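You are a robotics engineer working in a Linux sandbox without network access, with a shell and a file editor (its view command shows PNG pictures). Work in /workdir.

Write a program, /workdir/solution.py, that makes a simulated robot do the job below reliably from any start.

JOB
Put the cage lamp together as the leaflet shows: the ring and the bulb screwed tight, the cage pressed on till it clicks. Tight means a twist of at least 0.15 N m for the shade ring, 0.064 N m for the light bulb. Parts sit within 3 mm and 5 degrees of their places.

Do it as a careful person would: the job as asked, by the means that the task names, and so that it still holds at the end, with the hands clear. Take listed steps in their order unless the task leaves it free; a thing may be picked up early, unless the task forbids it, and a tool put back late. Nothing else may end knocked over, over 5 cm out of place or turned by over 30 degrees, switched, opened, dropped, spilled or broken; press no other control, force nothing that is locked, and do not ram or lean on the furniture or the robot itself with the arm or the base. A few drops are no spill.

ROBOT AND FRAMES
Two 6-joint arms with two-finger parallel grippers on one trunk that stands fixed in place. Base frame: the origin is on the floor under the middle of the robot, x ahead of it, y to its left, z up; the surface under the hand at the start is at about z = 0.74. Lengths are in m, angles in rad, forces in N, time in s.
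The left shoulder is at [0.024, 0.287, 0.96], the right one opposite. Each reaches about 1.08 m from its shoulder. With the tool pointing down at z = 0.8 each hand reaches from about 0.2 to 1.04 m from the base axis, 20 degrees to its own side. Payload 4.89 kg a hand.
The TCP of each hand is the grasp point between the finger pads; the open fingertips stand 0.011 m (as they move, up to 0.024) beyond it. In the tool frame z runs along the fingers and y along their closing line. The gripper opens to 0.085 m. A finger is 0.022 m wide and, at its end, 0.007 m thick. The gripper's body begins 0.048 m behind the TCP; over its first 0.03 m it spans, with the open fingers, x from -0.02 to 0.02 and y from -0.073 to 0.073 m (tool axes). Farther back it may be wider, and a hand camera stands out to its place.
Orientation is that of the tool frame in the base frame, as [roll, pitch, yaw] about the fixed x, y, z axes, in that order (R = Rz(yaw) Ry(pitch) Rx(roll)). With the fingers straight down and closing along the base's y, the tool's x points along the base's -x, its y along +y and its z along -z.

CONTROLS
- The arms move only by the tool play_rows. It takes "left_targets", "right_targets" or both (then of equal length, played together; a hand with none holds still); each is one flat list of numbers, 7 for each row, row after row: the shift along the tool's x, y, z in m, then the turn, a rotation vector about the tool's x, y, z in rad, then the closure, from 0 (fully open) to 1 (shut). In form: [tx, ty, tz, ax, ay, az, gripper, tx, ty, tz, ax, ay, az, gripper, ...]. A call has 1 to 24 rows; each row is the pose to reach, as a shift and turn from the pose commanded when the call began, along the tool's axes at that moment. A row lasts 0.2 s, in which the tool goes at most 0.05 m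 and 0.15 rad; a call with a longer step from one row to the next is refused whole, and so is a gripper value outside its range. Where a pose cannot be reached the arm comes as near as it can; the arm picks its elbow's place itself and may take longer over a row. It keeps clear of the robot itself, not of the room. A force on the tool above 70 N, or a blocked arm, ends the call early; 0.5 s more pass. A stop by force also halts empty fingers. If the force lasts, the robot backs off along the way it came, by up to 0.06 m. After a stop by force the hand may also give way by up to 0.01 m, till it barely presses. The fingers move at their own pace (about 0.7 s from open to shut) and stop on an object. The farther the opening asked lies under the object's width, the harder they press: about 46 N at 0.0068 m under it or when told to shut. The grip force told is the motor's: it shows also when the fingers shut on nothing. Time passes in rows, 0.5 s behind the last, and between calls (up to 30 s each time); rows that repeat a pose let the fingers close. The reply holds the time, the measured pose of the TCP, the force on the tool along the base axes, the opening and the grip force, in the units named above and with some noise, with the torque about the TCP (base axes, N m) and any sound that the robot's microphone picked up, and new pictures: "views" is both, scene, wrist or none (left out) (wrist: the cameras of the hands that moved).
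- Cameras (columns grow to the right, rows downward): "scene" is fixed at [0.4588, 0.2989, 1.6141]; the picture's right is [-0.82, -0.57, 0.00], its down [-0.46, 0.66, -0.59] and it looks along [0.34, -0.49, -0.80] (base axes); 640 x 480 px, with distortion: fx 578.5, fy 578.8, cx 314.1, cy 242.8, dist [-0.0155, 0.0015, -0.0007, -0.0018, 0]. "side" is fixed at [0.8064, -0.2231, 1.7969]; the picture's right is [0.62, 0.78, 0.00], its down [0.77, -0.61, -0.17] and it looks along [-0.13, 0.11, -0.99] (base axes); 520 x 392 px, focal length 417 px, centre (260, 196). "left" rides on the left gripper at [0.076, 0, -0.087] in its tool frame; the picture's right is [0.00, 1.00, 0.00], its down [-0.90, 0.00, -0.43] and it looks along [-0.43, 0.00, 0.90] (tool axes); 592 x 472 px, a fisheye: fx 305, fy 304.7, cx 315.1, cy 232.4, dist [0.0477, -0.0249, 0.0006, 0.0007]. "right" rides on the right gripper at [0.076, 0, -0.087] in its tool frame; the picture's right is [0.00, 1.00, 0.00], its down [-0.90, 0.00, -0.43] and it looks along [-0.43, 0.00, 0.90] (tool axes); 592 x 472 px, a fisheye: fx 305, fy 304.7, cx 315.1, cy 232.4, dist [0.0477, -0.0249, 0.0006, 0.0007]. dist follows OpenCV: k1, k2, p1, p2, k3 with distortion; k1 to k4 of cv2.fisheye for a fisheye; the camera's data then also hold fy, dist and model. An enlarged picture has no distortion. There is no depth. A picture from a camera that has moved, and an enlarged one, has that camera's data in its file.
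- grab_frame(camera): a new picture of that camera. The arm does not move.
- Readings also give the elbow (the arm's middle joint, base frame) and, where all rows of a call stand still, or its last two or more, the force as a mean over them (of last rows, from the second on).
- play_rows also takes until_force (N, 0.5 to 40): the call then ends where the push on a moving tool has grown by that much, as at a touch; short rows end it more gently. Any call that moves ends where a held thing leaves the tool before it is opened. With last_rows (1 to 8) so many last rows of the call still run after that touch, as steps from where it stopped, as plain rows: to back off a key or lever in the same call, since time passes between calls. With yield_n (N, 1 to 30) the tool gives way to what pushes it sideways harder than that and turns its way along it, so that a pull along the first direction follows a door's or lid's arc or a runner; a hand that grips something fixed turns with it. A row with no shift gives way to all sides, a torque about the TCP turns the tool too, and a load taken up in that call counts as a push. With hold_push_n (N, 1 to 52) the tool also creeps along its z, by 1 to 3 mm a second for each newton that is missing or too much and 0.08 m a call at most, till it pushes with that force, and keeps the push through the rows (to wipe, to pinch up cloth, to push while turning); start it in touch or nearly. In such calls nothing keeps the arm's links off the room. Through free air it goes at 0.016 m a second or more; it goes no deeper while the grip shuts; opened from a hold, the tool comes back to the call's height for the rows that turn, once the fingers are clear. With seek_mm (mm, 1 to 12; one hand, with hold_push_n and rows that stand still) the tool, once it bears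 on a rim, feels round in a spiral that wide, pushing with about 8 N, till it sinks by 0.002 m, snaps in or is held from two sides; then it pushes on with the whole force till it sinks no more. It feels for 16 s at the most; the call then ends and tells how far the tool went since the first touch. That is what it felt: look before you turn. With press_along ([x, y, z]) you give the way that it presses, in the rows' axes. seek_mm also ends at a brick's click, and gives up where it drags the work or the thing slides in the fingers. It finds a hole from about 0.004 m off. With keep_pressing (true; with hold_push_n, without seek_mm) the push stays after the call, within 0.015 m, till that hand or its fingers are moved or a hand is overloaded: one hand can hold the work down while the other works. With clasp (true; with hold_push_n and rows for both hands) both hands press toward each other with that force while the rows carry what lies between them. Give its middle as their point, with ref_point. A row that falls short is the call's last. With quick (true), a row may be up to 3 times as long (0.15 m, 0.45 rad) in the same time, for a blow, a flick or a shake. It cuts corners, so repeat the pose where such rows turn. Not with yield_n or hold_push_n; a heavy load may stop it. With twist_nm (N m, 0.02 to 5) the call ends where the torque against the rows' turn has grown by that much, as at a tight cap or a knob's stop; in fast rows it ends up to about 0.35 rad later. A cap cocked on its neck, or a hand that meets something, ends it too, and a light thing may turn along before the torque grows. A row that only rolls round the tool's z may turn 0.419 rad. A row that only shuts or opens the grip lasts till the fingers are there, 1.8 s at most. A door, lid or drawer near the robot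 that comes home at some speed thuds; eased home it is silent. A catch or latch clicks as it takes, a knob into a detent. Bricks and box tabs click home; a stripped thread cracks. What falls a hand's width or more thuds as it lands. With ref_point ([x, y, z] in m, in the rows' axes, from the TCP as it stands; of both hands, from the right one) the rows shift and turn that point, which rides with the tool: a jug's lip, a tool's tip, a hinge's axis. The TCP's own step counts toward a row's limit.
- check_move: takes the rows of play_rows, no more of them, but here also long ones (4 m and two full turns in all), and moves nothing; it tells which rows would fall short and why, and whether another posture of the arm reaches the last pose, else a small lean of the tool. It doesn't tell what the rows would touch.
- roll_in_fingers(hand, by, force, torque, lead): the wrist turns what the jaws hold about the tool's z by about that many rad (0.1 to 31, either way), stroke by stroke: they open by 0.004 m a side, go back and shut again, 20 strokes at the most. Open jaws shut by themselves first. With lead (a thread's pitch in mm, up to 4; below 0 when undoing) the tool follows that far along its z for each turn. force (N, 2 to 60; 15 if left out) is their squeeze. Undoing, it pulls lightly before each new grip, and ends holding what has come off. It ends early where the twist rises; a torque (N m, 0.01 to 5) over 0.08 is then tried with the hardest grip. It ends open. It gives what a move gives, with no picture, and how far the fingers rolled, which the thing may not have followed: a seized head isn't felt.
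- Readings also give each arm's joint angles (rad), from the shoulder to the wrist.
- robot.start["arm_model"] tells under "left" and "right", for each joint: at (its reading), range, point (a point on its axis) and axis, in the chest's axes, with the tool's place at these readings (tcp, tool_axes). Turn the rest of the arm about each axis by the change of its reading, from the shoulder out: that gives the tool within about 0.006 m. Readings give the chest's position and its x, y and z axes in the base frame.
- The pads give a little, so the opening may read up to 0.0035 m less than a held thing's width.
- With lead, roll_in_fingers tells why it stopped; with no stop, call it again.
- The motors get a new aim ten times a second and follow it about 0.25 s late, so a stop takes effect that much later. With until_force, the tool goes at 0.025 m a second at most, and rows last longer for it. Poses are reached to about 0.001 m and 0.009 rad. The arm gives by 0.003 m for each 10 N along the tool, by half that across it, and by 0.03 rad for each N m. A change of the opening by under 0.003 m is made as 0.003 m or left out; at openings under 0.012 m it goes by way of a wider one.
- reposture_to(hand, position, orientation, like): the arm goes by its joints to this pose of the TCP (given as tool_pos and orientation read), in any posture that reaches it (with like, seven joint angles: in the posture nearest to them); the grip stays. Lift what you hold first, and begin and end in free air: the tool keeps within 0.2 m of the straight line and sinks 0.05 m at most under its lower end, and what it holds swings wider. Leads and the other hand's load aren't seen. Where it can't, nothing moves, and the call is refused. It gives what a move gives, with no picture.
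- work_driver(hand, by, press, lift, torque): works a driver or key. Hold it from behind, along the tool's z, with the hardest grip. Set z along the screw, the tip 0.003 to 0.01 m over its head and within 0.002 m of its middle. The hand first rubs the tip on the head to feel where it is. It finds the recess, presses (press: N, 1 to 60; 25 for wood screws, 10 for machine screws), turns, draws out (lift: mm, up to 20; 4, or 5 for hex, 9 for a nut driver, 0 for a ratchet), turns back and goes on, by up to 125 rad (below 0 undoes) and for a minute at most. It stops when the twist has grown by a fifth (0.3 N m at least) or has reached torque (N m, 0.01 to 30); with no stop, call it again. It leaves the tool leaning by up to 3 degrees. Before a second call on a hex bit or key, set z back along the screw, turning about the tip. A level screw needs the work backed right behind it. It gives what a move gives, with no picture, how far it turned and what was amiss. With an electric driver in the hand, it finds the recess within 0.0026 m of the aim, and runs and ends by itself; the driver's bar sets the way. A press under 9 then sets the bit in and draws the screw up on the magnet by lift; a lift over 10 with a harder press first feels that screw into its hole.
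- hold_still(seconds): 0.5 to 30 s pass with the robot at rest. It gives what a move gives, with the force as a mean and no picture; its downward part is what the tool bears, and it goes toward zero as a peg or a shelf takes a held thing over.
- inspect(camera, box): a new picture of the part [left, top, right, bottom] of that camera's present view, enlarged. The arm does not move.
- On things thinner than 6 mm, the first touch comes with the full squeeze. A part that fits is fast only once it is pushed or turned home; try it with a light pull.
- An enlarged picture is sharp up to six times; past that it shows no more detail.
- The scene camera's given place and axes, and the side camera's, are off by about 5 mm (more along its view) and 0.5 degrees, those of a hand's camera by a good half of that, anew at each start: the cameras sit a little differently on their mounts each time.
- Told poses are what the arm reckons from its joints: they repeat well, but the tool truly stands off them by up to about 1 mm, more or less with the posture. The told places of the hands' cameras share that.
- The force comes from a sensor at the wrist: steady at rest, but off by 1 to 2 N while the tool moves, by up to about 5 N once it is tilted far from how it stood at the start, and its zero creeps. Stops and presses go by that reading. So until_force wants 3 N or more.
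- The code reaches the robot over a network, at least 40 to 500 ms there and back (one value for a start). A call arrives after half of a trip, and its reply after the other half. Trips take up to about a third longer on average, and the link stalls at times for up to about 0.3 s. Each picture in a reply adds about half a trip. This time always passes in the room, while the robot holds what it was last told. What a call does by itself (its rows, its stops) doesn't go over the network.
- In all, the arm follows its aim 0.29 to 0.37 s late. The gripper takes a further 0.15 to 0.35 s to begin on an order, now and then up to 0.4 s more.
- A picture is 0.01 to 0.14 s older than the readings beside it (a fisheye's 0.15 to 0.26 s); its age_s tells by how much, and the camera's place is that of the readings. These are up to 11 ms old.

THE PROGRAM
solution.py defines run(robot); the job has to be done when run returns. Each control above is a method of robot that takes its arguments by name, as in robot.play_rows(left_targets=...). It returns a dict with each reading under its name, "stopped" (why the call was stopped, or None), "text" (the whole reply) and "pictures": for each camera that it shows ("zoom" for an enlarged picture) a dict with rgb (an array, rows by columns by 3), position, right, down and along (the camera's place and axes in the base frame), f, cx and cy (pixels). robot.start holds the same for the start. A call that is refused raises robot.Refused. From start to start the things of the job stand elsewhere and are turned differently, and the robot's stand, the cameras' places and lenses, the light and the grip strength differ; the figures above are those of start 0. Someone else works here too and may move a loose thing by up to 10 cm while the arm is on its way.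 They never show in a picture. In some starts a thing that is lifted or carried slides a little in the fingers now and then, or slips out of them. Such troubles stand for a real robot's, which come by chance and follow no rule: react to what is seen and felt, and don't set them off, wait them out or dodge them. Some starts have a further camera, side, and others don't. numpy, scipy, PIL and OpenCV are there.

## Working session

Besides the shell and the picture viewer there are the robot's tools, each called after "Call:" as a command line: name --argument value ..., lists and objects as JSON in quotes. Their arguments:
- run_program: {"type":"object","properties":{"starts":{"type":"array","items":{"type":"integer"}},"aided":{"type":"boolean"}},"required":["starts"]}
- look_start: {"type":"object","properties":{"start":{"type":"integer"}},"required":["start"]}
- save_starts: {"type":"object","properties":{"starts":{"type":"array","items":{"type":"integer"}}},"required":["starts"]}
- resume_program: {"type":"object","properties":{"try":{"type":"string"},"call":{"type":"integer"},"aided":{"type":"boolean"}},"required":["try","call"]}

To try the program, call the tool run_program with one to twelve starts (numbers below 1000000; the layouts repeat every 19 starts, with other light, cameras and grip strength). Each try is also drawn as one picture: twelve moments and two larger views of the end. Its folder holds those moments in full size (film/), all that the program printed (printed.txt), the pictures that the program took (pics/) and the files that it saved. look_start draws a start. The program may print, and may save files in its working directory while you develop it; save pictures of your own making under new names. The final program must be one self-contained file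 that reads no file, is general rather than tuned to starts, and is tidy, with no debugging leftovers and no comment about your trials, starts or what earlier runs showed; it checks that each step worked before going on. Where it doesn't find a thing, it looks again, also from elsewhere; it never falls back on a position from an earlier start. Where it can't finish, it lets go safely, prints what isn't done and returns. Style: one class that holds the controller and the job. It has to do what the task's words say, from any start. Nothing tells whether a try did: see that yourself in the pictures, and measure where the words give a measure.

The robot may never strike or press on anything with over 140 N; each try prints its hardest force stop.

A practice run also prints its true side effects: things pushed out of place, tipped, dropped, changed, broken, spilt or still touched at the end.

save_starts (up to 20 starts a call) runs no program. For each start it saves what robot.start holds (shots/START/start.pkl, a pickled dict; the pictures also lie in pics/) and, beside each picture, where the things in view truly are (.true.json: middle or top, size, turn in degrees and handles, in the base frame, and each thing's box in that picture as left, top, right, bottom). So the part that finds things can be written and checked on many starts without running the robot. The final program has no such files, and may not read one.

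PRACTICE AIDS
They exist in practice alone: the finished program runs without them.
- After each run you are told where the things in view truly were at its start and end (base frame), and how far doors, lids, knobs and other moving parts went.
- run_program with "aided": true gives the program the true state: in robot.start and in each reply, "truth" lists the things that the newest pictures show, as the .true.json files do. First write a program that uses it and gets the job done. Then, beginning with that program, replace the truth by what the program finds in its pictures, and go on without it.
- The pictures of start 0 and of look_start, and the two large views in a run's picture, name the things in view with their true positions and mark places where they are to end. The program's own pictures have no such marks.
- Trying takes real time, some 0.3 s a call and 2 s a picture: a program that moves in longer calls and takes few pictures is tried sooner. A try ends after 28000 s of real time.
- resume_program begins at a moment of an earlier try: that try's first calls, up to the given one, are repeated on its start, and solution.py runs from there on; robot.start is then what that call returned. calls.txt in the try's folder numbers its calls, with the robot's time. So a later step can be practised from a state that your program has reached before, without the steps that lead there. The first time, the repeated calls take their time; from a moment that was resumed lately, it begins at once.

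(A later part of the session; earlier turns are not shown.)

```bash
cd /workdir && ls && cat build.sh && wc -l src/* && cat src/a_head.py src/a2_shapes.py
```

```text
build.sh
dev
last.sh
mont.py
pics
runs
shots
solution.py
src
start0
summ.py
v
#!/bin/bash
cd /workdir; cat src/a_head.py src/a2_shapes.py $(ls src/[b-z]*.py) > dev/lamp.py
  159 src/a2_shapes.py
   73 src/a_head.py
  175 src/b_motion.py
  162 src/c_fit.py
  136 src/d_find.py
  145 src/e_plan.py
  136 src/f_look.py
  154 src/g_job.py
 1140 total
"""Assembles the cage lamp: base, sleeve, shade, ring, bulb and cage, in the leaflet's order."""
import cv2
import numpy as np
from scipy.ndimage import gaussian_filter1d
from scipy.optimize import least_squares
from scipy.spatial.transform import Rotation, Slerp
from scipy.special import expit

UP = np.array([0.0, 0.0, 1.0])
HANDS = ("left", "right")
FULL_OPENING = 0.085
SHARES = np.linspace(0, 1, 25)
GRID_STEP = 0.004
GRID = np.stack(np.meshgrid(np.arange(0.55, 1.15, GRID_STEP), np.arange(-0.7, 0.7, GRID_STEP), 0.0, indexing="ij"), -1)[:, :, 0]
CAMERA_PLACE = np.array([0.076, 0.0, -0.087])


def unit(v):
    v = np.asarray(v, float)
    return v / (np.linalg.norm(v, axis=-1, keepdims=True) + 1e-12)


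def turn(vector):
    return Rotation.from_rotvec(vector).as_matrix()


def turn_between(a, b):
    """The shortest rotation that takes the direction a to b."""
    cross = np.cross(a, b)
    return turn(unit(cross) * np.arctan2(np.linalg.norm(cross), np.dot(a, b)))


def angle_between(a, b):
    return float(np.arccos(np.clip(np.dot(unit(a), unit(b)), -1, 1)))


def heading(angle):
    return np.array([np.cos(angle), np.sin(angle), 0.0])


def axes(z, x_hint):
    z = unit(z)
    x = unit(np.asarray(x_hint, float) - z * np.dot(x_hint, z))
    return np.column_stack([x, np.cross(z, x), z])


def pointing_down(yaw=0.0):
    """Tool axes with the fingers down; at yaw 0 the camera is on the robot's side."""
    return axes(-UP, -heading(yaw))


def project(picture, points):
    """Pixels of points in the base frame."""
    q = (points - picture["position"]) @ picture["axes"]
    if picture.get("model") == "fisheye":
        r = np.hypot(q[..., 0], q[..., 1]) + 1e-12
        t = np.arctan2(r, q[..., 2])
        scale = t * np.polyval([*picture["dist"][::-1], 1.0], t * t) / r
    else:
        scale = 1 / np.maximum(q[..., 2], 1e-3)
    return np.stack([picture["f"] * q[..., 0] * scale + picture["cx"],
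                     picture.get("fy", picture["f"]) * q[..., 1] * scale + picture["cy"]], -1)


def sample(image, pixels):
    """Image values at an array of pixel places."""
    count = pixels.size // 2
    flat = np.zeros((count // 1024 + 1, 1024, 2), np.float32)
    flat.reshape(-1, 2)[:count] = pixels.reshape(-1, 2)
    values = cv2.remap(image, flat, None, cv2.INTER_LINEAR, borderMode=cv2.BORDER_REPLICATE)
    return values.reshape(-1, *image.shape[2:])[:count].reshape(pixels.shape[:-1] + image.shape[2:])




# Outlines (radius, height) of the round things, anticlockwise from the foot, in m.
PROFILES = {
    "base": [[(0, 0), (0.0647, 0), (0.0647, 0.014), (0.05, 0.024), (0.0194, 0.024), (0.0194, 0.0805), (0.0179, 0.082),
              (0.0147, 0.082), (0.0137, 0.081), (0.0137, 0.058), (0, 0.058)]],
    "sleeve": [[(0.0206, 0), (0.0245, 0), (0.0245, 0.03), (0.0206, 0.03)]],
    "shade": [[(0.0205, 0), (0.035, 0), (0.078, 0.02), (0.078, 0.037), (0.0745, 0.037), (0.0745, 0.022),
               (0.035, 0.003), (0.0205, 0.003)]],
    "ring": [[(0.0199, 0), (0.0268, 0), (0.0268, 0.018), (0.0199, 0.018)]],
    "holder": [[(0.014, 0), (0.021, 0), (0.021, 0.018), (0.014, 0.018)]],
    "bulb": [[(0, 0), (0.005, 0), (0.0125, 0.0045), (0.0125, 0.0245), (0.013, 0.025), (0.0152, 0.035), (0.0222, 0.047),
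              (0.0232, 0.052), (0.0232, 0.062), (0.0222, 0.067), (0.0195, 0.0715), (0.012, 0.0783), (0, 0.08)]],
    "cage": [[(0.028, 0), (0.0326, 0), (0.0326, 0.0093), (0.028, 0.0093)],
             [(0, 0.087), (0.0115, 0.087), (0.0115, 0.093), (0.009, 0.093), (0.009, 0.107), (0.007, 0.109), (0, 0.109)]],
}
HULLS = dict(PROFILES, cage=[[(0, 0), (0.0326, 0), (0.032, 0.065), (0.0245, 0.083), (0.009, 0.094), (0.009, 0.109), (0, 0.109)]])
CAGE_WIRE = [(0.0305, 0.009), (0.0305, 0.065), (0.023, 0.082), (0.0115, 0.0885)]
CAGE_HOOP = (0.0305, 0.049)
WIRE_RADIUS = 0.0014
# Circles (radius, height) that show as sharp edges.
RIMS = {
    "base": [(0.0194, 0.0805), (0.0147, 0.082), (0.0194, 0.024), (0.0647, 0.0), (0.0647, 0.014)],
    "sleeve": PROFILES["sleeve"][0],
    "shade": [(0.0205, 0.003), (0.078, 0.037), (0.0745, 0.037), (0.078, 0.02)],
    "ring": PROFILES["ring"][0],
    "holder": PROFILES["holder"][0],
    "bulb": [(0.013, 0.025)],
    "cage": PROFILES["cage"][0] + [(0.009, 0.093), (0.0077, 0.108)],
}
MIDDLE = {"base": 0.082, "sleeve": 0.03, "shade": 0.003, "ring": 0.018, "holder": 0.018, "bulb": 0.057, "cage": 0.05}
# How a thing shows from above: the height of a key point on its axis, and level circles round that point
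# (colour, radius, rise, weight) where a colour is expected or, with a negative weight, is not.
MARKS = {
    "base": (0.02, [("black", 0.055, 0, 0.6), ("black", 0.075, -0.02, -0.6), ("white", 0.0165, 0.062, 0.4)]),
    "sleeve": (0.03, [("brass", 0.0225, 0, 1), ("brass", 0.012, 0, -0.5), ("brass", 0.031, 0, -0.5)]),
    "shade": (0.037, [("green", 0.069, 0, 0.6), ("green", 0.035, -0.033, 0.4), ("green", 0.087, 0, -0.6),
                      ("green", 0.013, -0.034, -0.3)]),
    "ring": (0.018, [("white", 0.0233, 0, 1), ("white", 0.009, 0, -0.7), ("white", 0.033, 0, -0.5)]),
    "holder": (0.018, [("wood", 0.0175, 0, 1), ("wood", 0.007, 0, -0.5), ("wood", 0.028, 0, -0.5)]),
    "bulb": (0.057, [("white", 0.006, 0, 0.5), ("white", 0.018, 0, 0.5), ("white", 0.03, 0, -0.7)]),
    "cage": (0.101, [("brass", 0.004, 0, 1), ("brass", 0.017, 0, -1)]),
}
# The ways a thing comes to rest: its tilt, and how high its key point then lies over the table.
RESTS = {
    "base": [(0, 0.02)], "sleeve": [(0, 0.034)], "shade": [(0, 0.041)], "ring": [(0, 0.022)], "holder": [(0, 0.024)],
    "bulb": [(1.36, 0.026), (0, 0.063)],
    "cage": [(1.5, 0.04), (1.76, 0.027), (2.02, 0.015), (0, 0.105)],
}
LEAST_WORTH = {"base": 0.45, "sleeve": 0.45, "shade": 0.5, "ring": 0.5, "holder": 0.5, "bulb": 1.0, "cage": 1.2}
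LEAST_SCORE = {"base": 0.35, "sleeve": 0.35, "shade": 0.4, "ring": 0.35, "holder": 0.4, "bulb": 0.35, "cage": 0.32}
LEAFLET_WIDTH = 0.42
SOCKET_TOP = 0.082
BOARD = 0.006
CELL = 0.00025


def distance_field(outlines):
    """Signed distance to the outlines over (height, radius), from 0.03 m below the foot."""
    inside = np.zeros((720, 480), np.uint8)
    for outline in outlines:
        cv2.fillPoly(inside, [np.round((np.array(outline) + [0, 0.03]) / CELL).astype(np.int32)], 1)
    return CELL * (cv2.distanceTransform(1 - inside, cv2.DIST_L2, 5) - cv2.distanceTransform(inside, cv2.DIST_L2, 5))


def circle(radius, height, angles):
    angles = np.asarray(angles)
    return np.stack(np.broadcast_arrays(radius * np.cos(angles), radius * np.sin(angles), height), -1)


def along(corners, spacing):
    """Evenly spread points on a broken line, and its direction at each."""
    corners = np.array(corners, float)
    lengths = np.r_[0, np.cumsum(np.linalg.norm(np.diff(corners, axis=0), axis=1))]
    marks = np.arange(spacing / 2, lengths[-1], spacing)
    leg = np.searchsorted(lengths, marks) - 1
    ways = unit(np.diff(corners, axis=0))[leg]
    return corners[leg] + ways * (marks - lengths[leg])[:, None], ways


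def cage_wires():
    """Points on the middle lines of the cage's wires, and the wires' directions."""
    lines = [[circle(r, h, k * np.pi / 3) for r, h in CAGE_WIRE] for k in range(6)]
    lines.append(circle(*CAGE_HOOP, np.arange(13) * np.pi / 6))
    points, ways = zip(*[along(line, 0.005) for line in lines])
    return np.vstack(points), np.vstack(ways)


def fingertip(opening):
    """How far the fingertips stand beyond the TCP."""
    return np.sqrt(0.0571 ** 2 - (opening / 2 - 0.005) ** 2) - 0.0329


def finger_sides(opening, z):
    """Inner and outer distance of a finger from the tool's axis at the heights z."""
    tip, half = fingertip(opening), opening / 2
    inner = np.interp(z, [-0.049, -0.048, tip - 0.04, tip], [0.0, 0.012, half, half])
    outer = np.interp(z, [-0.075, -0.048, tip - 0.035, tip], [0.073, half + 0.032, half + 0.016, half + 0.007])
    return inner, outer
# Heights over the base's foot: where a part meets the lamp, where it rests when let go, and where it belongs.
ENTRY = {"sleeve": 0.082, "shade": 0.082, "ring": 0.082, "bulb": 0.082, "cage": 0.075}
LOOSE = {"sleeve": 0.024, "shade": 0.054, "ring": 0.066, "bulb": 0.069, "cage": 0.068}
SEAT = {"base": 0.0, "sleeve": 0.024, "shade": 0.054, "ring": 0.057, "bulb": 0.058, "cage": 0.062}
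# Heights at which a held part is lined up with the lamp.
HOVER = {"sleeve": [0.115], "shade": [0.09], "ring": [0.115], "bulb": [0.1], "cage": [0.15, 0.088]}
# The twist to screw to, in N m, with a margin over what counts as tight.
TWIST = {"ring": 0.27, "bulb": 0.105}
# Ways to hold a part: the point (radius, height) between the pads, the width there, the tool's leans from the
# part's axis, how far the TCP may stay behind the point, and a cost.
GRIPS = {
    "base": [((0, 0.075), 0.0388, [0, 0.25], [0], 0)],
    "sleeve": [((0, 0.026), 0.049, [0], [0, 0.004, 0.008], 0)],
    "shade": [((0.0763, 0.049), 0.0036, [0], [0, 0.003], 0)],
    "ring": [((0, 0.025), 0.0536, [0], [0, 0.003, 0.006], 0)],
    "bulb": [((0, 0.057), 0.046, np.arange(0, 2.1, 0.15), [0, 0.004, 0.008, 0.012], 0),
             ((0, 0.012), 0.026, np.arange(1.2, 2.0, 0.15), [0.01, 0.014, 0.018], 1)],
    "cage": [((0, 0.052), 0.0638, np.arange(0, 0.7, 0.15), [0.014], 0),
             ((0, 0.055), 0.0638, np.arange(0.75, 2.5, 0.12), [0, 0.005], 0),
             ((0, 0.008), 0.0652, np.arange(1.2, 2.5, 0.15), [0, 0.005], 1),
             ((0, 0.107), 0.018, np.arange(1.45, 1.9, 0.15), [0.005, 0.012], 2)],
}
LYING = {"bulb": 1.36, "cage": 1.66}
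# The ball that a close view shows: its middle's height on the axis, and its radius.
VIEW = {"base": (0.04, 0.085), "sleeve": (0.015, 0.045), "shade": (0.02, 0.095), "ring": (0.009, 0.045), "bulb": (0.042, 0.06),
        "cage": (0.052, 0.075)}
# Poses of the left hand for looking over the table (x, y, z, lean, yaw); the right hand's are their mirror images.
SURVEY_VIEWS = [(0.76, 0.27, 1.13, 0.15, 0), (0.86, 0.36, 1.03, 0.2, 0), (0.8, 0.15, 1.03, 0.2, 0.8), (0.66, 0.35, 1.05, 0, -0.8)]
# Views of the socket for calibration: the tool's yaw, its distance, its lean and the way that it leans.
CALIBRATION_VIEWS = [(-2, 0.04, 0, 0), (-1.2, 0.13, 0, 0), (0, 0.04, 0, 0), (2, 0.04, 0, 0), (1.2, 0.13, 0, 0),
                     (0.6, 0.06, 0.6, 0.9), (-0.6, 0.06, 0.6, -0.9)]
MOST_LEAN = 1.0
STAND_OFF = 0.08


def hand_balls(opening):
    """Balls (x, y, z, radius) in the tool frame that cover the fingers, the gripper, its camera and the wrist."""
    tip = fingertip(opening)
    heights = np.r_[tip - np.array([0.002, 0.013, 0.025, 0.037]), -0.035, -0.05, -0.065]
    widths = np.interp(heights, [tip - 0.04, tip - 0.03], [0.018, 0.009])
    balls = [(x, side * y, z, 0.002) for z, half, inner, outer in zip(heights, widths, *finger_sides(opening, heights))
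             for x in (-half, 0, half) for y in (inner + 0.002, outer - 0.002) for side in (-1, 1)]
    return np.array(balls + [(0.081, 0, -0.097, 0.026), (0.05, 0, -0.11, 0.015), (-0.045, 0, -0.095, 0.02),
                             (-0.045, 0, -0.12, 0.02), (0, 0, -0.105, 0.042), (0, 0, -0.145, 0.043),
                             (0, 0, -0.19, 0.045), (0, 0, -0.242, 0.06)])


def part_balls(name, pose):
    """Small balls spread over a part's hull."""
    spots = np.vstack([HULLS[name][0], along(HULLS[name][0], 0.012)[0]])
    points = circle(spots[:, :1], spots[:, 1:], np.arange(16) * np.pi / 8).reshape(-1, 3) @ pose[1].T + pose[0]
    return np.c_[points, np.full(len(points), 0.001)]


def compose(outer, inner):
    return outer[0] + outer[1] @ inner[0], outer[1] @ inner[1]


def inverse(pose):
    return -pose[1].T @ pose[0], pose[1].T
```

```bash
cd /workdir && cat src/b_motion.py src/c_fit.py
```

```text
class LampAssembler:
    """The controller of both arms and their cameras, and the job."""

    def __init__(self, robot):
        self.robot = robot
        self.reading = robot.start
        self.model = robot.start["arm_model"]
        self.chest = np.array(robot.start["chest position"])
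        self.lens = {hand: robot.start["pictures"][hand] for hand in HANDS}
        self.closure = {hand: 0.0 for hand in HANDS}
        self.mount = {hand: np.zeros(6) for hand in HANDS}
        self.solids = {name: distance_field(outlines) for name, outlines in PROFILES.items()}
        self.hulls = {name: distance_field(outlines) for name, outlines in HULLS.items()}
        self.wires = cage_wires()
        self.table = 0.74
        self.bare = None
        self.leaflet = None
        self.things = {}
        self.on_lamp = {"base": 0.0}
        self.hand = None
        self.held = None

    # ---------------------------------------------------------------- arms

    def call(self, control, **arguments):
        reply = getattr(self.robot, control)(**arguments)
        if "left_tool_pos" in reply:
            self.reading = reply
        return reply

    def pose(self, hand):
        return (np.array(self.reading[hand + "_tool_pos"]),
                Rotation.from_euler("xyz", self.reading[hand + "_orientation"]).as_matrix())

    def joints(self, hand):
        return np.array(self.reading[hand + "_joint angles"])

    def shoulder(self, hand):
        return self.chest + self.model[hand]["point"][0]

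    def outward(self, hand, place):
        """The level direction from an arm's shoulder to a place."""
        return unit((place - self.shoulder(hand)) * [1, 1, 0])

    def forward(self, hand, joints):
        """The tool's place and axes at these joint angles, its Jacobian and the joints' places."""
        arm = self.model[hand]
        points, lines = np.array(arm["point"]), np.array(arm["axis"])
        turns = turn(lines * (joints - arm["at"])[:, None])
        rotation, shift = np.eye(3), self.chest
        for k, point in enumerate(points.copy()):
            points[k], lines[k] = rotation @ point + shift, rotation @ lines[k]
            rotation = rotation @ turns[k]
            shift = points[k] - rotation @ point
        place = rotation @ arm["tcp"] + shift
        jacobian = np.hstack([np.cross(lines, place - points), lines]).T
        return place, rotation @ np.array(arm["tool_axes"]).T, jacobian, points

    def solve(self, hand, place, tool, spare=0.0):
        """Joint angles for a pose in the arm's usual posture, or None where it is out of reach."""
        arm = self.model[hand]
        joints = np.array(arm["at"])
        if np.linalg.norm(place - 0.242 * tool[:, 2] - self.shoulder(hand)) > 0.93:
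            return None
        for _ in range(30):
            at, now, jacobian, _ = self.forward(hand, joints)
            swing = turn_between(now[:, 2], tool[:, 2])
            miss = np.r_[place - at, Rotation.from_matrix(swing).as_rotvec()]
            rest = (swing @ now).T @ tool
            joints[6] += np.arctan2(rest[1, 0], rest[0, 0]) * np.sign(jacobian[3:, 6] @ now[:, 2])
            if np.abs(miss).max() < 1e-4:
                break
            change = jacobian.T @ np.linalg.solve(jacobian @ jacobian.T + 1e-5 * np.eye(6), miss)
            joints += change * min(1.0, 0.4 / np.abs(change).max())
        else:
            return None
        joints[6] = (joints[6] + np.pi) % (2 * np.pi) - np.pi
        low, high = np.array(arm["range"]).T
        margin = np.array([0.05, 0.05, -1.0, 0.1, 0.05, 0.05, 0.03]) + spare
        return joints if np.all((joints > low + margin) & (joints < high - margin) | (low == high)) else None

    def play(self, hand, poses, **options):
        """Runs through poses in the base frame, one a row."""
        place, tool = self.pose(hand)
        for first in range(0, len(poses), 24):
            rows = []
            for at, to in poses[first:first + 24]:
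                rows += [*(tool.T @ (at - place)), *Rotation.from_matrix(tool.T @ to).as_rotvec(), self.closure[hand]]
            reply = self.call("play_rows", **{hand + "_targets": [float(v) for v in rows]}, **options)
            if self.held and abs(reply[hand + "_width"] - self.held["width"]) > 0.003 and hand == self.hand:
                raise RuntimeError(f"the {self.held['name']} has slipped from the fingers")
            if reply["stopped"]:
                break
            place, tool = at, to
        return reply

    def swing(self, hand, place, tool):
        """Tool axes on the way to a pose; a wide turn goes the way round that the wrist allows."""
        now = self.pose(hand)[1]
        direct = Rotation.from_matrix(now.T @ tool).as_rotvec()
        if np.linalg.norm(direct) < 0.3:
            return now @ turn(SHARES[:, None] * direct)
        first, last = self.joints(hand), self.solve(hand, place, tool)
        if last is None:
            raise RuntimeError(f"a pose is out of the {hand} hand's reach")
        return np.array([now] + [self.forward(hand, first + s * (last - first))[1] for s in SHARES[1:-1]] + [tool])

    def move(self, hand, place=None, tool=None, step=0.03, settle=2, **options):
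        """Goes straight to a pose."""
        start, now = self.pose(hand)
        place = start if place is None else np.asarray(place, float)
        tool = now if tool is None else tool
        way = Rotation.from_matrix(self.swing(hand, place, tool))
        fastest = (way[:-1].inv() * way[1:]).magnitude().max() * (len(SHARES) - 1)
        count = max(1, int(np.ceil(max(np.linalg.norm(place - start) / step, fastest / 0.13))))
        rows = np.arange(1, count + 1) / count
        poses = list(zip(start + rows[:, None] * (place - start), Slerp(SHARES, way)(rows).as_matrix()))
        return self.play(hand, poses + [(place, tool)] * settle, **options)

    def roll(self, hand, angle, pace, **options):
        """Turns the tool about its own axis, by pace in a row."""
        count = int(np.ceil(abs(angle) / pace))
        for first in range(0, count, 20):
            rows = [[0.0] * 5 + [float(k * angle / count), self.closure[hand]] for k in range(1, min(20, count - first) + 1)]
            reply = self.call("play_rows", **{hand + "_targets": sum(rows + rows[-1:] * 2, [])}, **options)
            if reply["stopped"]:
                break
        return reply

    def shift(self, hand, by, **options):
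        return self.move(hand, self.pose(hand)[0] + by, **options)

    def set_opening(self, hand, opening):
        """Opens or shuts the fingers and returns the opening reached."""
        self.closure[hand] = float(np.clip(1 - opening / FULL_OPENING, 0, 1))
        self.call("play_rows", **{hand + "_targets": [0.0] * 6 + [self.closure[hand]]})
        return self.reading[hand + "_width"]

    # ------------------------------------------------------------- cameras

    def mounted(self, picture, mount=None):
        """The picture with its camera's place and axes corrected for how it sits on its mount."""
        mount = self.mount[picture["hand"]] if mount is None else mount
        tool = picture["tool"]
        picture["position"] = picture["told_position"] + tool @ mount[:3]
        picture["axes"] = turn(tool @ mount[3:]) @ picture["told_axes"]
        return picture

    def picture(self, hand, raw):
        told = np.column_stack([raw["right"], raw["down"], raw["along"]])
        place, tool = self.pose(hand)
        return self.mounted(dict(raw, hand=hand, told_position=np.array(raw["position"]), told_axes=told,
                                 place=place, tool=tool, opening=self.reading[hand + "_width"]))

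    def wide_view(self, hand):
        return self.picture(hand, self.call("grab_frame", camera=hand)["pictures"][hand])

    def camera_at(self, hand, place, tool):
        """The hand camera's data with the tool at this pose."""
        lens = self.lens[hand]
        start = Rotation.from_euler("xyz", self.robot.start[hand + "_orientation"]).as_matrix()
        told = np.column_stack([lens["right"], lens["down"], lens["along"]])
        return dict(lens, position=place + tool @ CAMERA_PLACE, axes=tool @ start.T @ told)

    def close_view(self, hand, middle, radius):
        """An enlarged picture of the ball of this radius round a point."""
        camera = self.camera_at(hand, *self.pose(hand))
        height, width = camera["rgb"].shape[:2]
        size = np.array([width, height])
        half = np.clip(camera["f"] * radius / np.linalg.norm(middle - camera["position"]) / height, 0.085, 0.4) * size
        centre = np.clip(project(camera, middle), half, size - half)
        box = [int(round(v)) for v in np.r_[centre - half, centre + half]]
        return self.picture(hand, self.call("inspect", camera=hand, box=box)["pictures"]["zoom"])

    # ------------------------------------------------------ fitting shapes

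    def distance(self, field, pose, points):
        """How far points lie outside a round thing, from its distance field."""
        local = (points - pose[0]) @ pose[1]
        spot = np.stack([np.hypot(local[..., 0], local[..., 1]), local[..., 2] + 0.03], -1)
        within = np.clip(spot, 0, (np.array(field.shape[::-1]) - 1) * CELL)
        cells = np.round(within / CELL).astype(int)
        return field[cells[..., 1], cells[..., 0]] + np.linalg.norm(spot - within, axis=-1)

    def behind_fingers(self, picture, points):
        """Which points the camera's own gripper hides."""
        local = (points - picture["place"]) @ picture["tool"]
        eye = (picture["position"] - picture["place"]) @ picture["tool"]
        hidden = np.zeros(local.shape[:-1], bool)
        for x in np.linspace(-0.0125, 0.0125, 5):
            share = (eye[0] - x) / np.maximum(eye[0] - local[..., 0], 1e-6)
            y, z = np.abs(eye[1] + share * (local[..., 1] - eye[1])), eye[2] + share * (local[..., 2] - eye[2])
            inner, outer = finger_sides(picture["opening"], z)
            hidden |= (share < 1) & (z < fingertip(picture["opening"]) + 0.002) & (y > inner - 0.001) & (y < outer + 0.004)
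        return hidden

    def outline(self, name, pose, picture, others):
        """Visible edge points of a thing, their normals across the view, and whether each borders black metal."""
        eye = (picture["position"] - pose[0]) @ pose[1]
        points, normals = [], []
        for radius, height in RIMS[name]:
            angles = np.linspace(0, 2 * np.pi, int(min(96, 3000 * radius)), endpoint=False)
            points.append(circle(radius, height, angles))
            normals.append(np.cross(circle(1.0, 0.0, angles + np.pi / 2), eye - points[-1]))
        for profile in PROFILES[name]:
            spots, ways = along(profile, 0.0015 if name == "bulb" else 0.003)
            if name == "bulb":
                ways = unit(cv2.GaussianBlur(ways, (1, 7), 1.2, borderType=cv2.BORDER_REPLICATE))
            keep = ways[:, 1] > 0.05
            angles = np.linspace(0, 2 * np.pi, 73)
            skin = circle(spots[keep, :1], spots[keep, 1:], angles)
            outward = circle(ways[keep, 1:], -ways[keep, :1], angles)
            grid = np.dstack([skin, outward, ((eye - skin) * outward).sum(2)])
            for first, second in [(grid[:, :-1], grid[:, 1:])] + [(grid[:-1], grid[1:])] * (name == "bulb"):
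                grazing = first[..., 6] * second[..., 6] < 0
                first, second = first[grazing], second[grazing]
                between = first + (second - first) * first[:, 6:] / (first[:, 6:] - second[:, 6:])
                points.append(between[:, :3])
                normals.append(between[:, 3:6])
        black = np.zeros(sum(map(len, points)), bool)
        if name == "cage":
            middles, ways = self.wires
            across = unit(np.cross(ways, eye - middles))
            points += [middles + WIRE_RADIUS * across, middles - WIRE_RADIUS * across]
            normals += [across, -across]
            black = np.r_[black, np.ones(2 * len(middles), bool)]
        points, normals = pose[0] + np.vstack(points) @ pose[1].T, unit(np.vstack(normals)) @ pose[1].T
        rays = points[:, None] + unit(picture["position"] - points)[:, None] * np.arange(0.002, 0.09, 0.002)[:, None]
        shown = ~self.behind_fingers(picture, points)
        for other, place in {**others, name: pose}.items():
            shown &= self.distance(self.solids[other], place, rays).min(1) > (-0.0007 if other == name else 0.0005)
        pixels = project(picture, points)
        shown &= np.all((pixels > 3) & (pixels < np.array(picture["rgb"].shape[1::-1]) - 4), 1)
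        return points[shown], normals[shown], black[shown]

    def edge_strength(self, picture, points, normals, black, offsets):
        """How strong an edge lies at each offset along each normal, from 0 to 1."""
        if "smooth" not in picture:
            picture["smooth"] = cv2.GaussianBlur(picture["rgb"].astype(np.float32), (0, 0), 0.7)
        spots = points[:, None] + normals[:, None] * offsets[:, None]
        tangents = np.cross(normals, unit(picture["position"] - points))[:, None]
        colours = sum(sample(picture["smooth"], project(picture, spots + s * tangents)) for s in (-0.0007, 0, 0.0007)) / 3
        pixel = np.linalg.norm(points - picture["position"], axis=1).mean() / picture["f"]
        step = offsets[1] - offsets[0]
        blur = max(1.0, pixel / step)
        slope = np.gradient(gaussian_filter1d(colours, blur, axis=1), axis=1) * 2 * blur
        level = gaussian_filter1d(colours.mean(2), 6 * blur, axis=1) + 25
        light = slope.mean(2)
        contrast = np.sqrt(light ** 2 + 3 * ((slope - light[..., None]) ** 2).sum(2)) / level
        contrast = np.where(black[:, None], np.maximum(light, 0) / level, contrast)
        return contrast ** 2 / (contrast ** 2 + 0.06 ** 2), contrast

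    def edge_rows(self, name, pose, pictures, others, reach):
        """For all edge points: how each follows a change of pose, and the edges found beside it."""
        offsets = np.linspace(-reach, reach, 81)
        middle = pose[0] + pose[1][:, 2] * MIDDLE[name]
        rows = []
        for picture in pictures:
            points, normals, black = self.outline(name, pose, picture, others)
            if len(points):
                rows.append((np.hstack([normals, np.cross(points - middle, normals)]),
                             *self.edge_strength(picture, points, normals, black, offsets)))
        return ([np.concatenate(column) for column in zip(*rows)] if rows else [np.zeros((0, 6))] * 3) + [offsets]

    @staticmethod
    def nearest_edges(strength, contrast, offsets, width):
        """The offset of the best edge near each point, and its weight."""
        peaks = (contrast[:, 1:-1] >= contrast[:, :-2]) & (contrast[:, 1:-1] > contrast[:, 2:])
        worth = peaks * (strength * contrast ** 0.5)[:, 1:-1] * np.exp(-0.5 * (offsets[1:-1] / width) ** 2)
        rows, best = np.arange(len(worth)), worth.argmax(1) + 1
        before, top, after = (contrast[rows, best + k] for k in (-1, 0, 1))
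        between = np.clip(0.5 * (after - before) / np.maximum(2 * top - before - after, 1e-9), -0.5, 0.5)
        found = offsets[best] + between * (offsets[1] - offsets[0])
        return found, strength[rows, best] * (worth.max(1) > 0) / (1 + (found / width) ** 2) ** 2

    @staticmethod
    def changed(name, pose, change):
        """A pose shifted, and turned about the thing's middle."""
        middle = pose[0] + pose[1][:, 2] * MIDDLE[name] + change[:3]
        rotation = turn(change[3:]) @ pose[1]
        return middle - rotation[:, 2] * MIDDLE[name], rotation

    def fit(self, name, pose, pictures, shift, tilt, others=None):
        """Fits a thing's shape to the edges in pictures, from a pose that may be off by about shift and tilt.

        Returns the pose and the share of its outline that lies on edges.
        """
        others = others or {}
        spread = np.r_[np.broadcast_to(shift, 3), np.broadcast_to(tilt, 3)] + 1e-7
        pixel = np.mean([np.linalg.norm(pose[0] - p["position"]) / p["f"] for p in pictures])
        random = np.random.default_rng(0)
        total = np.zeros(6)
        for share in (1.0, 0.5, 0.25):
            reach = max(0.002, 2.5 * share * (spread[:3].max() + 0.03 * spread[3:].max()))
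            rows, strength, _, offsets = self.edge_rows(name, pose, pictures, others, reach)
            if len(rows) < 20:
                return pose, 0.0
            strength = gaussian_filter1d(strength, 1.5, axis=1) - 0.7 * gaussian_filter1d(strength, 8, axis=1)
            mean, scatter = np.zeros(6), np.diag((share * spread) ** 2)
            for count in (1200, 400, 400, 300):
                tries = mean + random.standard_normal((count, 6)) @ np.linalg.cholesky(scatter).T
                cells = np.clip((tries @ rows.T / reach + 1) * 40 + 0.5, 0, 80).astype(int)
                scores = strength[np.arange(len(rows)), cells].mean(1) - 0.001 * (((total + tries) / spread) ** 2).sum(1)
                best = tries[np.argsort(-scores)[:25]]
                mean, scatter = best[:8].mean(0), np.cov(best.T) + np.diag((0.05 * share * spread) ** 2)
            pose, total = self.changed(name, pose, mean), total + mean
        for width in (0.001, 0.0007, 0.0005, 0.0005):
            width = max(width, 1.2 * pixel)
            rows, strength, contrast, offsets = self.edge_rows(name, pose, pictures, others, 4 * width)
            if len(rows) < 20:
                return pose, 0.0
            found, weight = self.nearest_edges(strength, contrast, offsets, width)
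            prior = (2 * width / spread) ** 2
            change = np.linalg.solve(rows.T * weight @ rows + np.diag(prior), rows.T @ (weight * found) - prior * total)
            pose, total = self.changed(name, pose, change), total + change
        return pose, float(weight.mean())

    def calibrate(self, hand, pictures, base):
        """Finds how a hand's camera sits on its mount from views of the socket. Returns the base's pose and the fit."""
        spread = np.array([0.003] * 3 + [0.005] * 3 + [0.01] * 3)
        rims = []
        for picture in pictures:
            pose, score = self.fit("base", base, [picture], 0.004, 0.004)
            rims.append((pose[0] + UP * SOCKET_TOP - picture["position"]) @ picture["axes"] if score > 0.3 else None)
        pairs = [(picture, rim) for picture, rim in zip(pictures, rims) if rim is not None]

        def misses(x):
            off = [(base[0] + x[6:] + UP * SOCKET_TOP - self.mounted(picture, x[:6])["position"]) @ picture["axes"] - rim
                   for picture, rim in pairs]
            flat = [o - 0.8 * unit(rim) * np.dot(o, unit(rim)) for o, (_, rim) in zip(off, pairs)]
            return np.r_[np.ravel(flat) / 0.0002, x / spread]

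        best = least_squares(misses, np.zeros(9), x_scale=spread, loss="soft_l1").x
        miss = np.abs(misses(best)[:-9]).max() * 0.0002 if len(pairs) >= len(pictures) - 1 else np.inf
        return best[:6], (base[0] + best[6:], base[1]), miss
```

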